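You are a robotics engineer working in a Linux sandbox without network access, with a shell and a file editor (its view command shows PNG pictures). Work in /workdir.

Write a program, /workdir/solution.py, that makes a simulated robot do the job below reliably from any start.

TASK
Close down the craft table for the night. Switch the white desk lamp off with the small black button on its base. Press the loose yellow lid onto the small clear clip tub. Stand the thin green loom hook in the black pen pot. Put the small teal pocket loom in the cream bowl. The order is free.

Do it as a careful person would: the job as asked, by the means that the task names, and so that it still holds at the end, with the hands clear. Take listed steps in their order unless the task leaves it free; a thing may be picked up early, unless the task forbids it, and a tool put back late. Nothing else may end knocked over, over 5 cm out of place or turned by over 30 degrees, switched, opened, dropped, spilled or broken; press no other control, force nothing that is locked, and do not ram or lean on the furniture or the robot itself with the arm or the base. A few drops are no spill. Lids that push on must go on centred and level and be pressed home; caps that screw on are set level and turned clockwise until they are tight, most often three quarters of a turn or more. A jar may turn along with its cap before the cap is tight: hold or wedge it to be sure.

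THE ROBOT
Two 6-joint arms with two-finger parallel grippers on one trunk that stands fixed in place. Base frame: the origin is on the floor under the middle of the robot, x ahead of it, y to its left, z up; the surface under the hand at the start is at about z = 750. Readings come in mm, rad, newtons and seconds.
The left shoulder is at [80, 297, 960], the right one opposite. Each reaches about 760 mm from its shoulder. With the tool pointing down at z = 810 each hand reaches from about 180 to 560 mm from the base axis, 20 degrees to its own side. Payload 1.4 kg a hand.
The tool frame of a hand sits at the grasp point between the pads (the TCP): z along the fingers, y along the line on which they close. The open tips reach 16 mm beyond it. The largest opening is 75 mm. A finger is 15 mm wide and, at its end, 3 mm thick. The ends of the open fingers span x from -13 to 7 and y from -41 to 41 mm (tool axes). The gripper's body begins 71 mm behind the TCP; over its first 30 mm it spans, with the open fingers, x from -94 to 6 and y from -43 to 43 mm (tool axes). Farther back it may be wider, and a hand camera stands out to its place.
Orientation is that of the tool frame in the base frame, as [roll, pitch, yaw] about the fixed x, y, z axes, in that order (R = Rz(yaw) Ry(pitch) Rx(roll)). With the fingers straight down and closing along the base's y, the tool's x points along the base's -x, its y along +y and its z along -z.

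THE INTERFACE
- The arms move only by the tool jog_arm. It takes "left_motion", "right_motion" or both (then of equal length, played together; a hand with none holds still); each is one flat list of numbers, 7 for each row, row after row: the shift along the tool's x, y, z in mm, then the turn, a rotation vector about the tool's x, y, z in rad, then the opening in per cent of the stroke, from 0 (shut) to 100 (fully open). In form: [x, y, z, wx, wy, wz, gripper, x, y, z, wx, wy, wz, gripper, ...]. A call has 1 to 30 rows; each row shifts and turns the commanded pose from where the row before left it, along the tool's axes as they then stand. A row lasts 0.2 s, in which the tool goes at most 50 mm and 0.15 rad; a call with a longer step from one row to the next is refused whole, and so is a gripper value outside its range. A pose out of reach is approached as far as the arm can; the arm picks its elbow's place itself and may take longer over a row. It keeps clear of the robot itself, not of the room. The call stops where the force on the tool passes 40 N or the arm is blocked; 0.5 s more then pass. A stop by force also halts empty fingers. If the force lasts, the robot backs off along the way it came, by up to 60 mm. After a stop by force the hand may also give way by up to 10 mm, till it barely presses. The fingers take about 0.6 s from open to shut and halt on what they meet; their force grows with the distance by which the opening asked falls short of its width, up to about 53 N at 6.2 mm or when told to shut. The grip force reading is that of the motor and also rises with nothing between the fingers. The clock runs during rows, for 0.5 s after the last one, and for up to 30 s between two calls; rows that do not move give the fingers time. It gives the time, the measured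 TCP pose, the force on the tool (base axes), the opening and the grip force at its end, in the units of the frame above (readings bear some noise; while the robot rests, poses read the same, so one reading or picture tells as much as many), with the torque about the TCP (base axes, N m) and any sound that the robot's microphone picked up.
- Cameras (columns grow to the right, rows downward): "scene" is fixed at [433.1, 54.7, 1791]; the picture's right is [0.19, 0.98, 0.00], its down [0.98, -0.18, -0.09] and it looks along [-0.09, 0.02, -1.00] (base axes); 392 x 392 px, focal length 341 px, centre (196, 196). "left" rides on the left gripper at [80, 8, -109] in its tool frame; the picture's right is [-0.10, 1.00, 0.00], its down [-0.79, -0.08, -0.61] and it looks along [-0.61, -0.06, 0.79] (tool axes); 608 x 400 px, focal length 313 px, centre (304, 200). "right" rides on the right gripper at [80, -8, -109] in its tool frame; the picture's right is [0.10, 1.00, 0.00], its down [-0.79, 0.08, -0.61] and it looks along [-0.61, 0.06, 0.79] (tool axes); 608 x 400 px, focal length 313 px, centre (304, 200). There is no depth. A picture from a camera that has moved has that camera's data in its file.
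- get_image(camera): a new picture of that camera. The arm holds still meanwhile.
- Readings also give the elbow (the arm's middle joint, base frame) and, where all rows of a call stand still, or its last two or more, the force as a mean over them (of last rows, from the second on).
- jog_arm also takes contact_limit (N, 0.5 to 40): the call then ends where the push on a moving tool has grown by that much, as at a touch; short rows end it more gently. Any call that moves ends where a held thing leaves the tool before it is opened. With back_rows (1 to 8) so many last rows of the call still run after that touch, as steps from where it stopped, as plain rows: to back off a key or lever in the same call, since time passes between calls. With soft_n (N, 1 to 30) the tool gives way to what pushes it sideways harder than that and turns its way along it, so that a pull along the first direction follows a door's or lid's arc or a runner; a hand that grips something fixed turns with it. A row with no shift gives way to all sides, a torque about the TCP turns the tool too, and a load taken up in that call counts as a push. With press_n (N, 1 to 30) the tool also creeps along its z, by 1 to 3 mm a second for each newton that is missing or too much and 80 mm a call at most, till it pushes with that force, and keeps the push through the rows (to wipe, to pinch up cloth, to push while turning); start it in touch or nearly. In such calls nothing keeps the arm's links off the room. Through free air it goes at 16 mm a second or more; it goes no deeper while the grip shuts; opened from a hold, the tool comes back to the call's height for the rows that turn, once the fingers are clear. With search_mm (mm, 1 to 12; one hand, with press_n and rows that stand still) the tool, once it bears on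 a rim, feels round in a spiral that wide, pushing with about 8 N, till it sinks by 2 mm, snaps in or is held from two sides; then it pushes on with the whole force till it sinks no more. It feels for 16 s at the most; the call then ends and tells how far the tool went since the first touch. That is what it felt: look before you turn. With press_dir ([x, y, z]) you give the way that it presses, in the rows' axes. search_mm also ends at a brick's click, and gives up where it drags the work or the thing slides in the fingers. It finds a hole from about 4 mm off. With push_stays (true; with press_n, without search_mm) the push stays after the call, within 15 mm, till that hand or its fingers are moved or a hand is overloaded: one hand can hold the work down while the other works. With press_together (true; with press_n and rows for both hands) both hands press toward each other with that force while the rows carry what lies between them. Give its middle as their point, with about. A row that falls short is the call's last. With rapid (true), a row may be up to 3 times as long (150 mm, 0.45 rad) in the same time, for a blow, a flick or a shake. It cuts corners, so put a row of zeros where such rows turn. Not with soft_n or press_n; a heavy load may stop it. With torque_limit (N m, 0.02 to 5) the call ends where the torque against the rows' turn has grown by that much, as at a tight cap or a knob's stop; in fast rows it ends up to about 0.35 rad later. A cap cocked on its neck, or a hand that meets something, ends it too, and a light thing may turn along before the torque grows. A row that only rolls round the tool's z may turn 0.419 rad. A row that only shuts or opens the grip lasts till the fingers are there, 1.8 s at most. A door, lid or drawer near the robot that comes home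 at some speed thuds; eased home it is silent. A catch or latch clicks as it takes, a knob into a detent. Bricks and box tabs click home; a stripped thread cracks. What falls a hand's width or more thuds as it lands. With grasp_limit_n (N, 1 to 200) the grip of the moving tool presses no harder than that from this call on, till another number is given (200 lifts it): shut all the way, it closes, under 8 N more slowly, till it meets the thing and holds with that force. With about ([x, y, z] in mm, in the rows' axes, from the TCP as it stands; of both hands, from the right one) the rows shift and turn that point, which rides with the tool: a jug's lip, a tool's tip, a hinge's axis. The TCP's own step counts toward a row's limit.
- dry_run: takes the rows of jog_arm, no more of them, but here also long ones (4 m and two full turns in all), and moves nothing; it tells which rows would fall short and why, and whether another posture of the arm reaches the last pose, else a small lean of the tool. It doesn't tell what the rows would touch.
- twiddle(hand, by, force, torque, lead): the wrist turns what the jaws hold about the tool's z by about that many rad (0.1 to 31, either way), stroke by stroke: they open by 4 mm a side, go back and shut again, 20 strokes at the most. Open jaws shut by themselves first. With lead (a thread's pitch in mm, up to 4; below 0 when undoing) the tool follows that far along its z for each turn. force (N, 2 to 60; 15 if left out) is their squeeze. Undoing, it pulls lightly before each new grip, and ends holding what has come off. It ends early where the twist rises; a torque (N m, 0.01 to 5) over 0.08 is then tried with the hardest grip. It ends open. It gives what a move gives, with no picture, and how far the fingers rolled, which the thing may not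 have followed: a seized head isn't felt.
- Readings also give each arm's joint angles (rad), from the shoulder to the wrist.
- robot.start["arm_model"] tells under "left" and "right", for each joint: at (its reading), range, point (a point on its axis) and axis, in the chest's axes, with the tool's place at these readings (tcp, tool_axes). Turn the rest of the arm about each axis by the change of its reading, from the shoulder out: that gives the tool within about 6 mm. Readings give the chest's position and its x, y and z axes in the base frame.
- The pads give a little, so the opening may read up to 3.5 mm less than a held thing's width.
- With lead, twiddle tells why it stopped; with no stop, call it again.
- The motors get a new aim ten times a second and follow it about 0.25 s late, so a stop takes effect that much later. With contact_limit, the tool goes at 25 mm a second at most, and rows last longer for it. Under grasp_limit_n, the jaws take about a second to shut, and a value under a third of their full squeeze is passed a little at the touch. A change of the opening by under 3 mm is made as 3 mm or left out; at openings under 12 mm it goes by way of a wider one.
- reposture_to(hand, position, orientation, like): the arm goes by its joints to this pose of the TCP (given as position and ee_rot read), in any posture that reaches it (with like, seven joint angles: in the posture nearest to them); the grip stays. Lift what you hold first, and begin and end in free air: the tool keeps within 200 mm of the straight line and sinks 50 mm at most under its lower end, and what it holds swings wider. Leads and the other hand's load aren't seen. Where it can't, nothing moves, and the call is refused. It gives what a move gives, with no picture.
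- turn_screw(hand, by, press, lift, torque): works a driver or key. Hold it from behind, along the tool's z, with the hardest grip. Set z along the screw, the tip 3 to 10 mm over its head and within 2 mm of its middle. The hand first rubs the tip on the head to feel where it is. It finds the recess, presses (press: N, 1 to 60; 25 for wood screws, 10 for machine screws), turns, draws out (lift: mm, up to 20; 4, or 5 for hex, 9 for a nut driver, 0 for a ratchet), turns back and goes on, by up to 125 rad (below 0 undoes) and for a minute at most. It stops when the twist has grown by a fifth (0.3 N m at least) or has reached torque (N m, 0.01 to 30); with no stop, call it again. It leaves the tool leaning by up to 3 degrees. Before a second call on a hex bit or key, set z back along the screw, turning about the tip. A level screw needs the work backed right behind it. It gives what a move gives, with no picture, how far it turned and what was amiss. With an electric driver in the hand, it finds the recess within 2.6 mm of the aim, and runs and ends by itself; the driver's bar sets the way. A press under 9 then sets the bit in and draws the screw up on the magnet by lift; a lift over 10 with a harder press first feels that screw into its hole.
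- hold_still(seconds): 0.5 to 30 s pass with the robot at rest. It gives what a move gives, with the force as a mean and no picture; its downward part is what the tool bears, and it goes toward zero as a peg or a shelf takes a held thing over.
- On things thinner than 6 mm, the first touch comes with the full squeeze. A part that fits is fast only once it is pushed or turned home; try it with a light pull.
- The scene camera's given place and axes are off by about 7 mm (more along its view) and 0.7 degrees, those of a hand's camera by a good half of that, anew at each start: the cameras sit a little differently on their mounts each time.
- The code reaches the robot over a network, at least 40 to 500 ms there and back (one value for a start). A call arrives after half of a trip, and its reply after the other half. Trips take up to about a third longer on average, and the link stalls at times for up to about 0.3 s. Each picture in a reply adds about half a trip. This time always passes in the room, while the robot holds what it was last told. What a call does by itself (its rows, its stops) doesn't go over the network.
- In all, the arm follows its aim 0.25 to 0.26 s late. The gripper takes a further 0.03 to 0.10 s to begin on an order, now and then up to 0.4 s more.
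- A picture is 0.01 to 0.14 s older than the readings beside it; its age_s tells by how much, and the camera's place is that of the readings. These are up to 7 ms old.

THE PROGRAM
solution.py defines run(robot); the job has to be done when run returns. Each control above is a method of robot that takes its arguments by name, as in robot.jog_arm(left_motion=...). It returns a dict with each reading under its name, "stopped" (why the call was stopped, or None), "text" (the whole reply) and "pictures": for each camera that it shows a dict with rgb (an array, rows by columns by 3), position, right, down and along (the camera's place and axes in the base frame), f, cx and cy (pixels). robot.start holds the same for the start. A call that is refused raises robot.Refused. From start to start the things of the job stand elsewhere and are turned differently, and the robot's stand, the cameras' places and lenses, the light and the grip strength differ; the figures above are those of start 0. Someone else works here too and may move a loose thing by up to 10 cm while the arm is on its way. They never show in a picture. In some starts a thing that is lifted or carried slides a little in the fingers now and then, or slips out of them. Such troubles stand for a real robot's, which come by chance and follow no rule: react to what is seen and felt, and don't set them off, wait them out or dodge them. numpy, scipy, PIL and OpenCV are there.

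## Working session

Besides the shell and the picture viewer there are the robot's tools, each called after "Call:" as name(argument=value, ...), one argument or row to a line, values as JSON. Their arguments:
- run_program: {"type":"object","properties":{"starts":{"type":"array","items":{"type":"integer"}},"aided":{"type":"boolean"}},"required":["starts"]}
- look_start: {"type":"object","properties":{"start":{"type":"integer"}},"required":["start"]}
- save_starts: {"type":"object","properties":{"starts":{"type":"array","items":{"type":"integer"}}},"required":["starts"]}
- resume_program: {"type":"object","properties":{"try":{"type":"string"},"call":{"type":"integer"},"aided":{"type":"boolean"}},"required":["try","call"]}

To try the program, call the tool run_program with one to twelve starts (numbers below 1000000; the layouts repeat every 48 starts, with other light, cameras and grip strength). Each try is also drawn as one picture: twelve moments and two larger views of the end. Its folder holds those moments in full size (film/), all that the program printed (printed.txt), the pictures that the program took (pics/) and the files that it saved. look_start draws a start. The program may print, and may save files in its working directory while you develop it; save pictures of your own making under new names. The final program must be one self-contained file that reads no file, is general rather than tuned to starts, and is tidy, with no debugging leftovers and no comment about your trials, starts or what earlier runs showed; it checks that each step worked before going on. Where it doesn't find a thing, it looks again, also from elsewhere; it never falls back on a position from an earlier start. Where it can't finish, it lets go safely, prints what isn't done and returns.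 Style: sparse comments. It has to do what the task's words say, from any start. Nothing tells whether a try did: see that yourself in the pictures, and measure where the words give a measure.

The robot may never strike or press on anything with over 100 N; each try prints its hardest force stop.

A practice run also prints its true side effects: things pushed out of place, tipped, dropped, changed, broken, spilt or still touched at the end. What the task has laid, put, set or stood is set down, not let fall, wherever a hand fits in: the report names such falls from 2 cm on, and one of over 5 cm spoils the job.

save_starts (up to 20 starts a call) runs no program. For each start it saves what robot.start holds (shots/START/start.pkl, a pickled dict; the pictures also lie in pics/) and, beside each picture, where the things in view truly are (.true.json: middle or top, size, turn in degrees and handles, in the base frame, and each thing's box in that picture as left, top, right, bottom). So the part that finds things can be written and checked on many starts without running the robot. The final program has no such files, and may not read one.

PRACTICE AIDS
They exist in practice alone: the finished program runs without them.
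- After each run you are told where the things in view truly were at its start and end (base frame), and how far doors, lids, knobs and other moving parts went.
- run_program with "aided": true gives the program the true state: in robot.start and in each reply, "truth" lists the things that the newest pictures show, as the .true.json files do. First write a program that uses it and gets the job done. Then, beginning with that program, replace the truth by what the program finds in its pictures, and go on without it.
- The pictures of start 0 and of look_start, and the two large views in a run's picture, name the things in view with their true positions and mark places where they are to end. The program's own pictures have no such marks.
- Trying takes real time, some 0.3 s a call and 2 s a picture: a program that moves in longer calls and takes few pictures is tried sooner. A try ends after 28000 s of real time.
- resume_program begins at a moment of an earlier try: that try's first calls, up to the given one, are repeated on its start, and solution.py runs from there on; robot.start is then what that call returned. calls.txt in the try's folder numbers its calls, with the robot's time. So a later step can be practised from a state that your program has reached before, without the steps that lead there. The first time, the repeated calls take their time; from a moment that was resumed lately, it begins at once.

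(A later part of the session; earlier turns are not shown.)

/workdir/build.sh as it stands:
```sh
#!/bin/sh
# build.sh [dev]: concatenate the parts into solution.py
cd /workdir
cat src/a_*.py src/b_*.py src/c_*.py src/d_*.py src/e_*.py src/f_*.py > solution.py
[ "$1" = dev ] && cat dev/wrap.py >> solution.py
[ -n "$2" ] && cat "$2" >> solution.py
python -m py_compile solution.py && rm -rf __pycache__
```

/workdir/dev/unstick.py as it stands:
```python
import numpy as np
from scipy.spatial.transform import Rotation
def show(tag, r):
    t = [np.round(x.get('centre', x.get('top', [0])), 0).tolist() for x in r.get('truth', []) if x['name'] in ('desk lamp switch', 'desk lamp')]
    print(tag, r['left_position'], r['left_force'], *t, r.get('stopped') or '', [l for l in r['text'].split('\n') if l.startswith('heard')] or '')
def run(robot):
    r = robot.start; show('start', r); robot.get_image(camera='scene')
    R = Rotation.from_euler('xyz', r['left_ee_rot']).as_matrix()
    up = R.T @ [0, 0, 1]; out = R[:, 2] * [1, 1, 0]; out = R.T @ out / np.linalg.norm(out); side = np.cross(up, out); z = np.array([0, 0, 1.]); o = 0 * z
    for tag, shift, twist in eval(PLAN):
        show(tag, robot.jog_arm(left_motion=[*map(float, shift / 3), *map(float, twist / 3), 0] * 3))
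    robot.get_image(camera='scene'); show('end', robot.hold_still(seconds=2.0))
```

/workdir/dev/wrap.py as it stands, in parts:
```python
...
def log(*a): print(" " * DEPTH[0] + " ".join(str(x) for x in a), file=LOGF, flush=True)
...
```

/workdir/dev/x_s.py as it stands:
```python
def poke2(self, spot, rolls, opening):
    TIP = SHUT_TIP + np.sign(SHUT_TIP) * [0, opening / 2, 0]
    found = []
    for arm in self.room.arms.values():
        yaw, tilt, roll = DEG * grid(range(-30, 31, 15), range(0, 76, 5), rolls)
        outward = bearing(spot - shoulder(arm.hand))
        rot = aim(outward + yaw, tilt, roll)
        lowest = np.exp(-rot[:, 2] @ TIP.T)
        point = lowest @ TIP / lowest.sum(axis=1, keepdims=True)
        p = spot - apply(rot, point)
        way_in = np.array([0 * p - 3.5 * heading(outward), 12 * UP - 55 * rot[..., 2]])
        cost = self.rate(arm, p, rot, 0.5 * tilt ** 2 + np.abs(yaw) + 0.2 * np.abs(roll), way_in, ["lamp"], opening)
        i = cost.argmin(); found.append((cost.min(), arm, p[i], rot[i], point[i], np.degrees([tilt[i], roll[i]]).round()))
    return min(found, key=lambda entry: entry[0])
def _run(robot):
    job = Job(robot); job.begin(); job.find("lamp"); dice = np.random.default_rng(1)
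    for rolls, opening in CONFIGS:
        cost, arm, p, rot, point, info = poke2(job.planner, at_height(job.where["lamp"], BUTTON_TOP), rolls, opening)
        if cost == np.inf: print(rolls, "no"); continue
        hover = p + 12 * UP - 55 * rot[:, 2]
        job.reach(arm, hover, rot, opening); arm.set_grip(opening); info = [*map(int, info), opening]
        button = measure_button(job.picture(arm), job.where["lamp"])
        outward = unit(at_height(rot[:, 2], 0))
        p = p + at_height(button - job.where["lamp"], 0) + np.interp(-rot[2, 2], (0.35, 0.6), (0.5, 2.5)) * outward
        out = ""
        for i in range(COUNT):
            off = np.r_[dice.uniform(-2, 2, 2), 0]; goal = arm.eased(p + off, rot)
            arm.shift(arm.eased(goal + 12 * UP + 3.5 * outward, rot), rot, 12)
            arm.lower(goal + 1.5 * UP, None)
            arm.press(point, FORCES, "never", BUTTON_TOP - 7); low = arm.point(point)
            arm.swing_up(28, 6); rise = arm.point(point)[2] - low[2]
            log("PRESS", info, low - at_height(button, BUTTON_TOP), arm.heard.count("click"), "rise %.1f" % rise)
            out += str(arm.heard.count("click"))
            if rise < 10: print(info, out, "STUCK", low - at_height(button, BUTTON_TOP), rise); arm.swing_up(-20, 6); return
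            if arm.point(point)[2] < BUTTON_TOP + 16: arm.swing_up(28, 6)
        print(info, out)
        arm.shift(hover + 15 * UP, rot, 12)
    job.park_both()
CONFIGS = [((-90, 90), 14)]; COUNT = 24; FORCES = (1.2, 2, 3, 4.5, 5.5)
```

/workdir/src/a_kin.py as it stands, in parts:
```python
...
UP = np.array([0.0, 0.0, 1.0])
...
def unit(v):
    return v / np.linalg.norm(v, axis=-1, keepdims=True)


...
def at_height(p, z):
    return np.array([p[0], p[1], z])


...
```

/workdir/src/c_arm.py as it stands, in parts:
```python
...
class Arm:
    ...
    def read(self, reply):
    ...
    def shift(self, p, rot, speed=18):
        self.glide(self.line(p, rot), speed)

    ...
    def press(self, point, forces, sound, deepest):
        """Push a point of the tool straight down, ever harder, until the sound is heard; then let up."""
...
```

```bash
cd /workdir; sed -n '/^def measure_button/,/^def /p' src/d_see.py; sed -n '/^def fit_outline/,/^def /p' src/d_see.py;  sed -n '/^def button/,/^def /p' src/d_see.py; for s in 99 8 27 31; do grep -A1 -E 'measure_button|measure\(\[view\], lamp' runs/043_start$s/log.txt | grep '=>' | tr -s ' ' | paste -sd' '; done
```

```text
def measure_button(view, near):
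    def shape(x):
        return SHAPES["button"] * [1, 1, x[2]] + [x[0], x[1], BUTTON_TOP]

    dark = (dark_spot(view) > 0.5) & (view.free > 0)
    _, labels, stats, centres = cv2.connectedComponentsWithStats(dark.astype(np.uint8))
    spots = view.on_plane(centres, BUTTON_TOP - 2)[:, :2]
    for label in np.flatnonzero((norm(spots - near[:2]) < 25) & (stats[:, 4] > 40) & (stats[:, 4] < 2500)):
        fit = fit_outline(view, labels == label, shape, np.r_[spots[label], 1], np.array([20, 20, 0.4]))
        if fit:
            return np.r_[fit[0][:2], near[2]]
    return None


def measure(views, kind, near, known=None):
def fit_outline(view, patch, shape, guess, spread):
    """The parameters at which the solid shape(parameters) looks like the patch, with a weight; or None."""
    points = rim_points(view, patch)
    if len(points) < 20:
        return None

    def misfit(x):
        return np.r_[beyond(points, view.project(shape(guess + x[1:] * spread))) - 0.2 * x[0], x]

    fit = least_squares(misfit, np.zeros(len(guess) + 1), loss="soft_l1", f_scale=0.7, max_nfev=30)
    found = guess + fit.x[1:] * spread
    hull = cv2.convexHull(np.round(np.clip(view.project(shape(found)), -3000, 3000)).astype(np.int32))
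    seen = cv2.fillConvexPoly(np.zeros_like(view.free), hull, 1) & view.free > 0
    area = max(cv2.contourArea(hull), 1)
    share, overlap = seen.sum() / area, (seen & patch).sum() / (seen | patch).sum()
    error = np.percentile(np.abs(fit.fun[:len(points)]), 70)
    good = overlap > 0.7 and share > 0.3 and error < 0.6 + 0.012 * np.sqrt(area) and abs(fit.x[0]) < 8
    return (found, min(share, 1) ** 3 * area) if good else None


def spot_flat(view, kind, z=TABLE):
 => [726.95 32.83 0.08] 0.0s  => [725.53 36.72 0.08] 0.0s  => [727.67 35.39 0.08] 0.0s
 => [ 768.58 -117.65 0.08] 0.1s  => [ 765.23 -119.14 0.08] 0.0s
 => [786.24 186.16 0.08] 0.0s  => [781.15 183.98 0.08] 0.0s  => [785.49 184.26 0.08] 0.0s
 => [771.64 387.82 0.86] 0.0s  => [771.68 389.46 0.86] 0.0s  => [774.48 389.41 0.86] 0.0s
```

```bash
cd /workdir; python - <<'E'
s=open('dev/x_s.py').read()
s=s.replace("12 * UP - 55 * rot[..., 2]])","65 * UP - 50 * rot[..., 2]])").replace("hover = p + 12 * UP - 55 * rot[:, 2]","hover = p + 65 * UP - 50 * rot[:, 2]")
s=s.replace("range(0, 76, 5), rolls)","np.arange(30, 81, 2.5), rolls)").replace("range(-30, 31, 15)","range(-30, 31, 5)").replace("arm.shift(hover + 15 * UP, rot, 12)","arm.shift(hover, rot, 12)")
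s=s.replace("        outward = unit(at_height(rot","        if button is None: print(info, 'unseen'); continue\n        outward = unit(at_height(rot")
s=s.replace("print(info, out)","print(info, out, (button - job.where['lamp'])[:2])")
s=s[:s.index("CONFIGS = [(")]+"CONFIGS = [((-45, 45), 0), ((-60, 60), 0), ((-75, 75), 0)]; COUNT = 12; FORCES = (1.2, 2, 3, 4.5, 5.5)\n"
open('dev/x_s.py','w').write(s)
E
./build.sh dev dev/x_s.py
```

```text
(no output)
```

Call:
run_program(
  starts=[99,31,27,8,19,1],
  aided=true,
)

```text
start 99: the program ran to its end; ended at 349 s after 227 calls; force stops 0; side effects: desk lamp switch is still touched; picture: runs/047_start99/film.png
truly, at the start (base frame, mm): desk lamp switch middle [720.0, 33.0, 772.0], slid to -0.0 (shut 0.0, open 2.0); clip tub middle [330.0, 194.0, 765.0], turned 122.0 degrees; spare loom hook middle [206.0, 19.0, 753.0], turned 91.0 degrees; pen pot top [326.0, 14.0, 754.0], turned -135.0 degrees; pocket loom middle [458.0, 22.0, 761.0], turned -9.0 degrees; sorting bowl top [249.0, -147.0, 757.0], turned -148.0 degrees; pencil middle [335.0, -17.0, 839.0], turned 106.0 degrees; pen middle [305.0, -5.0, 825.0], turned 47.0 degrees; pen middle [298.0, 20.0, 825.0], turned -15.0 degrees; pencil middle [317.0, 45.0, 839.0], turned -73.0 degrees; pen middle [353.0, 6.0, 825.0], turned 161.0 degrees; marker pen middle [339.0, 24.0, 821.0], turned -28.0 degrees; pen pot middle [326.0, 14.0, 799.0], turned -135.0 degrees; sorting bowl middle [249.0, -147.0, 769.0], turned -148.0 degrees; lid middle [540.0, 100.0, 755.0], turned -90.0 degrees
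truly, at the end (base frame, mm): desk lamp switch middle [719.0, 34.0, 772.0], slid to -0.0 (shut 0.0, open 2.0); clip tub middle [330.0, 194.0, 765.0], turned 122.0 degrees; spare loom hook middle [206.0, 19.0, 753.0], turned 91.0 degrees; pocket loom middle [458.0, 22.0, 761.0], turned -9.0 degrees; sorting bowl top [249.0, -147.0, 757.0], turned -148.0 degrees; desk lamp middle [713.0, 119.0, 978.0], turned -143.0 degrees; desk lamp cord middle [917.0, 41.0, 793.0]; C-clip middle [548.0, -138.0, 751.0], turned -78.0 degrees; desk lamp plug middle [988.0, 100.0, 880.0], turned -90.0 degrees; sorting bowl middle [249.0, -147.0, 769.0], turned -148.0 degrees; pen middle [353.0, 6.0, 825.0], turned 161.0 degrees; marker pen middle [339.0, 24.0, 821.0], turned -28.0 degrees; peg loom middle [660.0, -333.0, 761.0], turned 81.0 degrees; flame loom bracelet middle [727.0, -334.0, 756.0]; pencil middle [335.0, -17.0, 839.0], turned 106.0 degrees; pen pot middle [326.0, 14.0, 799.0], turned -135.0 degrees
truly, parts that move: desk lamp switch slides from 0 (shut) to 2 (open) mm: -0 at the start, -0 to 2 on the way, -0 at the end
[63, 45, 0] 111111111122 [-0.6  2.2]
[63, 60, 0] 1 STUCK [-1.   2.9 -5.3] 3.233038206880451

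start 31: the program ran to its end; ended at 350 s after 247 calls; force stops 0; side effects: desk lamp switch is still touched; picture: runs/047_start31/film.png
truly, at the start (base frame, mm): desk lamp switch middle [768.0, 392.0, 772.0], slid to -0.0 (shut 0.0, open 2.0); clip tub middle [382.0, 325.0, 765.0], turned 39.0 degrees; spare loom hook middle [401.0, 94.0, 753.0], turned 78.0 degrees; pen pot top [479.0, -21.0, 754.0], turned -142.0 degrees; pocket loom middle [623.0, 155.0, 761.0], turned 101.0 degrees; sorting bowl top [610.0, -134.0, 757.0], turned -49.0 degrees; pen middle [452.0, -11.0, 825.0], turned -22.0 degrees; pen middle [457.0, -38.0, 825.0], turned 40.0 degrees; pencil middle [474.0, 10.0, 839.0], turned -80.0 degrees; pencil middle [484.0, -53.0, 839.0], turned 99.0 degrees; marker pen middle [494.0, -12.0, 821.0], turned -35.0 degrees; pen middle [505.0, -32.0, 825.0], turned 154.0 degrees; pen pot middle [479.0, -21.0, 799.0], turned -142.0 degrees; box lid middle [360.0, 757.0, 957.0], turned -37.0 degrees; gift box middle [360.0, 757.0, 908.0], turned -37.0 degrees; top right chest drawer middle [333.0, 809.0, 735.0], slid to 0.0 (shut 0.0, open 343.0)
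truly, at the end (base frame, mm): desk lamp switch middle [767.0, 391.0, 772.0], slid to -0.0 (shut 0.0, open 2.0); spare loom hook middle [401.0, 94.0, 753.0], turned 78.0 degrees; pen pot top [479.0, -21.0, 754.0], turned -142.0 degrees; pocket loom middle [623.0, 155.0, 761.0], turned 101.0 degrees; sorting bowl top [610.0, -134.0, 757.0], turned -49.0 degrees; desk lamp middle [703.0, 448.0, 978.0], turned -99.0 degrees; desk lamp cord middle [902.0, 536.0, 794.0]; C-clip middle [742.0, 152.0, 751.0], turned 136.0 degrees; C-clip middle [768.0, 149.0, 751.0], turned -33.0 degrees; C-clip middle [720.0, 125.0, 751.0], turned 18.0 degrees; C-clip middle [748.0, 119.0, 751.0], turned -1.0 degrees; peg loom middle [985.0, 91.0, 761.0], turned 126.0 degrees; flame loom bracelet middle [1033.0, 137.0, 756.0]; rainbow loom bracelet middle [1061.0, 142.0, 753.0]; thick loom bracelet middle [1077.0, 153.0, 763.0]; band drawer middle [574.0, 51.0, 651.0], slid to 0.0 (shut 0.0, open 280.0)
truly, parts that move: desk lamp switch slides from 0 (shut) to 2 (open) mm: -0 at the start, -0 to 2 on the way, -0 at the end; top right chest drawer slides from 0 (shut) to 343 (open) mm: 0 at the start, 0 to 0 on the way, 0 at the end; band drawer slides from 0 (shut) to 280 (open) mm: 0 at the start, 0 to 0 on the way, 0 at the end
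[68, 45, 0] 112121211111 [0.4 1.8]
[70, 60, 0] 11 STUCK [-1.9 -1.8 -3.7] 1.827988240487116

start 27: the program ran to its end; ended at 340 s after 221 calls; force stops 0; side effects: desk lamp switch is still touched; picture: runs/047_start27/film.png
truly, at the start (base frame, mm): desk lamp switch middle [770.0, 184.0, 772.0], slid to -0.0 (shut 0.0, open 2.0); clip tub middle [488.0, 369.0, 765.0], turned -146.0 degrees; spare loom hook middle [286.0, 207.0, 753.0], turned -76.0 degrees; pen pot top [276.0, 3.0, 754.0], turned -160.0 degrees; pocket loom middle [396.0, 26.0, 761.0], turned 138.0 degrees; sorting bowl top [377.0, -137.0, 757.0], turned 112.0 degrees; pencil middle [271.0, -29.0, 839.0], turned 81.0 degrees; pen middle [249.0, -6.0, 825.0], turned 22.0 degrees; pen middle [297.0, -16.0, 825.0], turned 136.0 degrees; pencil middle [281.0, 35.0, 839.0], turned -97.0 degrees; pen middle [253.0, 20.0, 825.0], turned -40.0 degrees; marker pen middle [292.0, 7.0, 821.0], turned -53.0 degrees; pen pot middle [276.0, 3.0, 799.0], turned -160.0 degrees; sorting bowl middle [377.0, -137.0, 769.0], turned 112.0 degrees; lid middle [590.0, 250.0, 755.0], turned -90.0 degrees
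truly, at the end (base frame, mm): desk lamp switch middle [770.0, 184.0, 772.0], slid to -0.0 (shut 0.0, open 2.0); clip tub middle [488.0, 369.0, 765.0], turned -146.0 degrees; pen pot top [276.0, 3.0, 754.0], turned -160.0 degrees; pocket loom middle [396.0, 26.0, 761.0], turned 138.0 degrees; sorting bowl top [377.0, -137.0, 757.0], turned 112.0 degrees; desk lamp middle [764.0, 269.0, 978.0], turned -143.0 degrees; lid middle [590.0, 250.0, 755.0], turned -90.0 degrees; desk lamp cord middle [967.0, 191.0, 794.0]; desk lamp plug middle [1038.0, 250.0, 880.0], turned -90.0 degrees; kitchen scale middle [350.0, -550.0, 759.0], turned -90.0 degrees; kitchen scale tare button middle [264.0, -605.0, 769.0], slid to -0.0 (shut 0.0, open 2.0); sorting bowl middle [377.0, -137.0, 769.0], turned 112.0 degrees; pencil middle [271.0, -29.0, 839.0], turned 81.0 degrees; peg loom middle [710.0, -183.0, 761.0], turned 81.0 degrees; flame loom bracelet middle [778.0, -184.0, 756.0]; rainbow loom bracelet middle [800.0, -200.0, 753.0]
truly, parts that move: desk lamp switch slides from 0 (shut) to 2 (open) mm: -0 at the start, -0 to 2 on the way, -0 at the end; band drawer slides from 0 (shut) to 280 (open) mm: 0 at the start, 0 to 0 on the way, 0 at the end; kitchen scale tare button slides from 0 (shut) to 2 (open) mm: -0 at the start, -0 to -0 on the way, -0 at the end
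[65, -45, 0] 112111210111 [ 0.3 -1.5]
[68, 60, 0] 11 STUCK [-0.8 -1.  -4.8] 3.6118464312955894

start 8: the program ran to its end; ended at 277 s after 206 calls; force stops 1, the hardest at 40 N; side effects: desk lamp switch is still touched; picture: runs/047_start8/film.png
truly, at the start (base frame, mm): desk lamp switch middle [770.0, -117.0, 772.0], slid to -0.0 (shut 0.0, open 2.0); clip tub middle [505.0, 114.0, 765.0], turned 59.0 degrees; spare loom hook middle [329.0, -16.0, 753.0], turned 4.0 degrees; pen pot top [256.0, -162.0, 754.0], turned -141.0 degrees; pocket loom middle [441.0, -195.0, 761.0], turned -116.0 degrees; sorting bowl top [364.0, -438.0, 757.0], turned -104.0 degrees; pencil middle [261.0, -194.0, 839.0], turned 100.0 degrees; pencil middle [251.0, -131.0, 839.0], turned -79.0 degrees; pen middle [282.0, -173.0, 825.0], turned 155.0 degrees; pen middle [233.0, -179.0, 825.0], turned 41.0 degrees; marker pen middle [270.0, -153.0, 821.0], turned -35.0 degrees; pen middle [229.0, -153.0, 825.0], turned -21.0 degrees; pen pot middle [256.0, -162.0, 799.0], turned -141.0 degrees; sorting bowl middle [364.0, -438.0, 769.0], turned -104.0 degrees; band drawer middle [392.0, -220.0, 651.0], slid to 0.0 (shut 0.0, open 280.0); lid middle [590.0, -50.0, 755.0], turned -90.0 degrees
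truly, at the end (base frame, mm): desk lamp switch middle [769.0, -116.0, 772.0], slid to -0.0 (shut 0.0, open 2.0); clip tub middle [505.0, 114.0, 765.0], turned 59.0 degrees; spare loom hook middle [329.0, -16.0, 753.0], turned 4.0 degrees; pen pot top [256.0, -162.0, 754.0], turned -141.0 degrees; pocket loom middle [441.0, -195.0, 761.0], turned -116.0 degrees; sorting bowl top [364.0, -438.0, 757.0], turned -104.0 degrees; desk lamp middle [764.0, -31.0, 978.0], turned -143.0 degrees; lid middle [590.0, -50.0, 755.0], turned -90.0 degrees; desk lamp cord middle [967.0, -110.0, 794.0]; desk lamp plug middle [1038.0, -50.0, 880.0], turned -90.0 degrees; C-clip middle [519.0, 114.0, 755.0], turned -111.0 degrees; C-clip middle [512.0, 126.0, 755.0], turned 9.0 degrees; peg loom middle [710.0, -483.0, 761.0], turned 81.0 degrees; flame loom bracelet middle [777.0, -484.0, 756.0]; band drawer middle [392.0, -220.0, 651.0], slid to 0.0 (shut 0.0, open 280.0)
truly, parts that move: desk lamp switch slides from 0 (shut) to 2 (open) mm: -0 at the start, -0 to 2 on the way, -0 at the end; band drawer slides from 0 (shut) to 280 (open) mm: 0 at the start, 0 to 0 on the way, 0 at the end
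[65, -45, 0] 111111111112 [0.3 0.6]
[68, -60, 0] 1 STUCK [ 0.3 -1.  -5.5] 5.0633166990352265

start 19: the program ran to its end; ended at 264 s after 207 calls; force stops 0; side effects: desk lamp switch is still touched; picture: runs/047_start19/film.png
truly, at the start (base frame, mm): desk lamp switch middle [770.0, -17.0, 772.0], slid to -0.0 (shut 0.0, open 2.0); clip tub middle [471.0, 21.0, 765.0], turned -135.0 degrees; spare loom hook middle [315.0, 170.0, 753.0], turned -1.0 degrees; pen pot top [240.0, -72.0, 754.0], turned 93.0 degrees; pocket loom middle [375.0, -166.0, 761.0], turned 83.0 degrees; sorting bowl top [362.0, -341.0, 757.0], turned 94.0 degrees; pencil middle [269.0, -86.0, 839.0], turned 156.0 degrees; marker pen middle [239.0, -89.0, 821.0], turned -160.0 degrees; pen middle [216.0, -87.0, 825.0], turned 29.0 degrees; pen middle [263.0, -55.0, 825.0], turned -147.0 degrees; pen middle [239.0, -44.0, 825.0], turned -85.0 degrees; pencil middle [211.0, -58.0, 839.0], turned -26.0 degrees; sorting bowl middle [362.0, -341.0, 769.0], turned 94.0 degrees; pen pot middle [240.0, -72.0, 799.0], turned 93.0 degrees; lid middle [590.0, 50.0, 755.0], turned -90.0 degrees
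truly, at the end (base frame, mm): desk lamp switch middle [769.0, -17.0, 770.0], slid to 1.5 (shut 0.0, open 2.0); clip tub middle [471.0, 21.0, 765.0], turned -135.0 degrees; spare loom hook middle [315.0, 170.0, 753.0], turned -1.0 degrees; pen pot top [240.0, -72.0, 754.0], turned 93.0 degrees; pocket loom middle [375.0, -166.0, 761.0], turned 83.0 degrees; sorting bowl top [362.0, -341.0, 757.0], turned 94.0 degrees; desk lamp middle [764.0, 69.0, 978.0], turned -144.0 degrees; lid middle [590.0, 50.0, 755.0], turned -90.0 degrees; desk lamp cord middle [966.0, -10.0, 795.0]; peg loom middle [710.0, -383.0, 761.0], turned 81.0 degrees; flame loom bracelet middle [777.0, -384.0, 756.0]; rainbow loom bracelet middle [800.0, -401.0, 753.0]; thick loom bracelet middle [820.0, -404.0, 763.0]; band drawer middle [392.0, -120.0, 651.0], slid to 0.0 (shut 0.0, open 280.0); harlequin loom bracelet middle [814.0, -444.0, 762.0]; chain loom bracelet middle [833.0, -442.0, 762.0]
truly, parts that move: desk lamp switch slides from 0 (shut) to 2 (open) mm: -0 at the start, -0 to 2 on the way, 1.5 at the end; band drawer slides from 0 (shut) to 280 (open) mm: 0 at the start, 0 to 0 on the way, 0 at the end
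(-45, 45) no
[72, -60, 0] 111111010212 [0.4 0.6]
[75, -75, 0] 1 STUCK [-1.3  0.6 -4.9] 3.276565813770617

start 1: the program ran to its end; ended at 561 s after 480 calls; force stops 0; side effects: desk lamp switch is still touched; picture: runs/047_start1/film.png
truly, at the start (base frame, mm): desk lamp switch middle [720.0, 133.0, 772.0], slid to -0.0 (shut 0.0, open 2.0); clip tub middle [432.0, 327.0, 765.0], turned 140.0 degrees; spare loom hook middle [244.0, 306.0, 753.0], turned -166.0 degrees; pen pot top [358.0, -38.0, 754.0], turned -1.0 degrees; pocket loom middle [369.0, 69.0, 761.0], turned -33.0 degrees; sorting bowl top [336.0, -151.0, 757.0], turned 92.0 degrees; pencil middle [342.0, -66.0, 839.0], turned 62.0 degrees; pen middle [345.0, -13.0, 825.0], turned -65.0 degrees; marker pen middle [341.0, -36.0, 821.0], turned 106.0 degrees; pencil middle [374.0, -10.0, 839.0], turned -120.0 degrees; pen middle [373.0, -62.0, 825.0], turned 119.0 degrees; pen middle [386.0, -39.0, 825.0], turned -179.0 degrees; pen pot middle [358.0, -38.0, 799.0], turned -1.0 degrees; sorting bowl middle [336.0, -151.0, 769.0], turned 92.0 degrees; lid middle [540.0, 200.0, 755.0], turned -90.0 degrees
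truly, at the end (base frame, mm): desk lamp switch middle [718.0, 134.0, 772.0], slid to 0.3 (shut 0.0, open 2.0); clip tub middle [432.0, 327.0, 765.0], turned 140.0 degrees; pen pot top [358.0, -38.0, 754.0], turned -1.0 degrees; pocket loom middle [369.0, 69.0, 761.0], turned -33.0 degrees; sorting bowl top [336.0, -151.0, 757.0], turned 92.0 degrees; desk lamp middle [713.0, 219.0, 978.0], turned -144.0 degrees; desk lamp cord middle [915.0, 140.0, 795.0]; C-clip middle [532.0, -17.0, 751.0], turned 91.0 degrees; C-clip middle [548.0, -38.0, 751.0], turned -78.0 degrees; C-clip middle [497.0, -21.0, 751.0], turned -27.0 degrees; C-clip middle [513.0, -45.0, 751.0], turned -46.0 degrees; sorting bowl middle [336.0, -151.0, 769.0], turned 92.0 degrees; kitchen scale middle [300.0, -600.0, 759.0], turned -90.0 degrees; pencil middle [342.0, -66.0, 839.0], turned 62.0 degrees; pen middle [373.0, -62.0, 825.0], turned 119.0 degrees; loom hook middle [538.0, -392.0, 753.0], turned 48.0 degrees
truly, parts that move: desk lamp switch slides from 0 (shut) to 2 (open) mm: -0 at the start, -0 to 2 on the way, 0.3 at the end
[55, 45, 0] 112211221121 [ 1.2 -0.7]
[53, 60, 0] 111111112111 [ 1.6 -0.6]
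[50, 75, 0] 112111 STUCK [ 4.4 -0.4 -2.7] 1.0743564728305728
```

```bash
cd /workdir; sed -i "s/print(tag, r\['left_position'\], r\['left_force'\]/print(tag, r['left_position'], np.round(Rotation.from_euler('xyz', r['left_ee_rot']).as_matrix()[2], 2), r['left_force']/" dev/unstick.py; mk() { (echo "PLAN = \"$1\""; cat dev/unstick.py) > solution.py; }; mk "[('down', -20*up, o)] + [('roll', o, -0.22*z)]*4 + [('up', np.array([-7,7,-5.]), o)]*2"
```

```text
(no output)
```

Call:
resume_program(
  try="037_start99",
  call=61,
  aided=true,
)

```text
start 99: the program ran to its end; ended at 155 s after 10 calls; force stops 0; side effects: none; picture: runs/048_start99/film.png
truly, at the start (base frame, mm): desk lamp switch middle [720.0, 33.0, 772.0], slid to -0.0 (shut 0.0, open 2.0); clip tub middle [330.0, 194.0, 765.0], turned 122.0 degrees; spare loom hook middle [206.0, 19.0, 753.0], turned 91.0 degrees; pen pot top [326.0, 14.0, 754.0], turned -135.0 degrees; pocket loom middle [458.0, 22.0, 761.0], turned -9.0 degrees; sorting bowl top [249.0, -147.0, 757.0], turned -148.0 degrees; pencil middle [335.0, -17.0, 839.0], turned 106.0 degrees; pen middle [305.0, -5.0, 825.0], turned 47.0 degrees; pen middle [298.0, 20.0, 825.0], turned -15.0 degrees; pencil middle [317.0, 45.0, 839.0], turned -73.0 degrees; pen middle [353.0, 6.0, 825.0], turned 161.0 degrees; marker pen middle [339.0, 24.0, 821.0], turned -28.0 degrees; pen pot middle [326.0, 14.0, 799.0], turned -135.0 degrees; sorting bowl middle [249.0, -147.0, 769.0], turned -148.0 degrees; lid middle [540.0, 100.0, 755.0], turned -90.0 degrees
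truly, at the end (base frame, mm): desk lamp switch middle [720.0, 33.0, 772.0], slid to -0.0 (shut 0.0, open 2.0); clip tub middle [330.0, 194.0, 765.0], turned 122.0 degrees; spare loom hook middle [206.0, 19.0, 753.0], turned 91.0 degrees; pocket loom middle [458.0, 22.0, 761.0], turned -9.0 degrees; sorting bowl top [249.0, -147.0, 757.0], turned -148.0 degrees; desk lamp middle [713.0, 119.0, 978.0], turned -143.0 degrees; lid middle [540.0, 100.0, 755.0], turned -90.0 degrees; desk lamp cord middle [918.0, 41.0, 793.0]; desk lamp plug middle [988.0, 100.0, 880.0], turned -90.0 degrees; sorting bowl middle [249.0, -147.0, 769.0], turned -148.0 degrees; pen middle [353.0, 6.0, 825.0], turned 161.0 degrees; flame loom bracelet middle [727.0, -334.0, 756.0]; peg loom middle [660.0, -333.0, 761.0], turned 81.0 degrees; marker pen middle [339.0, 24.0, 821.0], turned -28.0 degrees; pencil middle [335.0, -17.0, 839.0], turned 106.0 degrees; loom hook middle [538.0, -492.0, 753.0], turned 48.0 degrees
truly, parts that move: desk lamp switch slides from 0 (shut) to 2 (open) mm: -0 at the start, -0 to -0 on the way, -0 at the end
start [713.5, 39.7, 777.5] [ 0.02  0.83 -0.56] [7.5, -3.0, -6.7] [719.0, 34.0, 772.0] [714.0, 120.0, 978.0]  
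down [714.4, 40.0, 776.0] [ 0.02  0.82 -0.57] [-8.7, 4.7, 2.2] [719.0, 34.0, 772.0] [714.0, 120.0, 978.0]  
roll [715.6, 39.8, 777.2] [-0.15  0.82 -0.56] [-10.2, 5.7, 0.6] [720.0, 33.0, 772.0] [713.0, 119.0, 978.0]  
roll [716.1, 40.2, 778.1] [-0.33  0.76 -0.55] [-14.0, 7.1, 0.7] [720.0, 33.0, 772.0] [713.0, 119.0, 978.0]  
roll [721.3, 38.3, 786.2] [-0.5   0.69 -0.52] [3.6, -2.3, -1.9] [720.0, 33.0, 772.0] [713.0, 119.0, 978.0]  
roll [725.7, 35.4, 797.8] [-0.65  0.58 -0.5 ] [6.8, -4.0, -0.5] [720.0, 33.0, 772.0] [713.0, 119.0, 978.0]  
up [724.0, 37.3, 795.6] [-0.64  0.57 -0.51] [8.5, -3.5, -3.8] [720.0, 33.0, 772.0] [713.0, 119.0, 978.0]  
up [724.1, 38.8, 803.0] [-0.64  0.57 -0.52] [2.7, -1.6, -2.5] [720.0, 33.0, 772.0] [713.0, 119.0, 978.0]  
end [724.3, 39.0, 803.5] [-0.64  0.57 -0.52] [2.6, -1.3, -2.5] [720.0, 33.0, 772.0] [713.0, 119.0, 978.0]
```

```bash
cd /workdir; python - <<'E'
import glob,re,collections
C=collections.Counter(); first=collections.Counter(); texts=set()
for d in sorted(glob.glob('runs/04[367]*')):
    L=open(d+'/log.txt').read().split('\n')
    for i,l in enumerate(L):
        if l.strip().startswith('press('):
            j=i+1
            while not L[j].strip().startswith('PRESS'): j+=1
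            mv=[m for m in L[i:j] if 'mv#' in m]
            ks=[k for k,m in enumerate(mv) if 'click' in m]
            for m in mv: texts.update(re.findall(r"heard[^']*",m))
            if len(ks)>1: C[tuple(k if k<len(mv)-2 else ('letup','lift')[k-len(mv)+2] for k in ks)]+=1
            if d.startswith('runs/047'): first[ks[0] if ks else None]+=1
print(C,first,texts)
E
grep PRESS runs/047_start*/log.txt | grep ' 45,\|-45,' | sed 's/.*start//; s/\/log.txt:PRESS//' | awk '{print $1, $5,$6,$7,$8,$9}' | tr -d '[]' | awk '{s[$1]=s[$1] " " $2 "," $3 "," $4} END {for (k in s) print k, s[k]}'
```

```text
Counter({(0, 1): 20}) Counter({0: 68, 1: 25, None: 3, 2: 1}) {'heard: click'}
1  2.3,2.4,-2.3 1.3,1.3,-2.2 1.3,-1.6,-2.1 4.2,-4.,-2.6 3.4,-4.2,-2.7 4.5,-0.5,-2.4 2.5,-0.8,-2.5 0.6,-1.,-1.9 2.,-0.2,-1. 0.6,-3.,-2.3 4.6,-0.9,-1.9 2.9,1.8,-0.8
8  -0.7,2.3,-0.7 -0.2,1.7,2.1 -1.4,-1.2,-1.8 3.,0.1,0.7 2.4,-2.2,0.7 -1.3,-1.4,-1.5 -0.2,0.8,-1.3 0.7,1.6,-1.1 -9.1,-3.3,-7. 1.2,-0.6,0.8 3.1,-0.7,1.1 -0.4,1.6,-1.6
27  2.,1.5,-1.1 0.2,2.7,-2.7 1.4,1.4,-2.7 0.8,-0.4,-1. -5.6,-4.2,-7.9 0.8,-0.1,-1.2 2.4,2.8,-2.5 0.4,2.8,-2.4 -5.8,-0.6,-5.8 -5.6,0.8,-7.2 1.3,-0.9,-2.2 1.5,1.8,-1.9
31  1.8,0.9,-1.2 0.4,1.6,-0.3 3.8,-0.,-3.3 2.6,-2.,-2.8 1.9,-1.,-1.8 0.6,-0.6,-0.5 -2.,0.6,-2.3 -1.6,1.5,-2.3 -3.1,0.2,-1.8 -1.8,0.4,1.6 1.5,-0.3,-1.1 2.6,1.6,-1.3
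99  2.9,1.6,-2.6 0.3,1.5,-2.9 0.4,0.1,-2.7 1.3,-2.4,-2.9 1.9,-2.4,-3.9 -0.6,3.,-3.3 1.6,2.3,-3.5 -0.8,0.2,-2.1 1.1,-0.8,-3.3 -0.9,-1.1,-3.8 4.,-2.8,-1.7 -1.,2.4,-2.9
```

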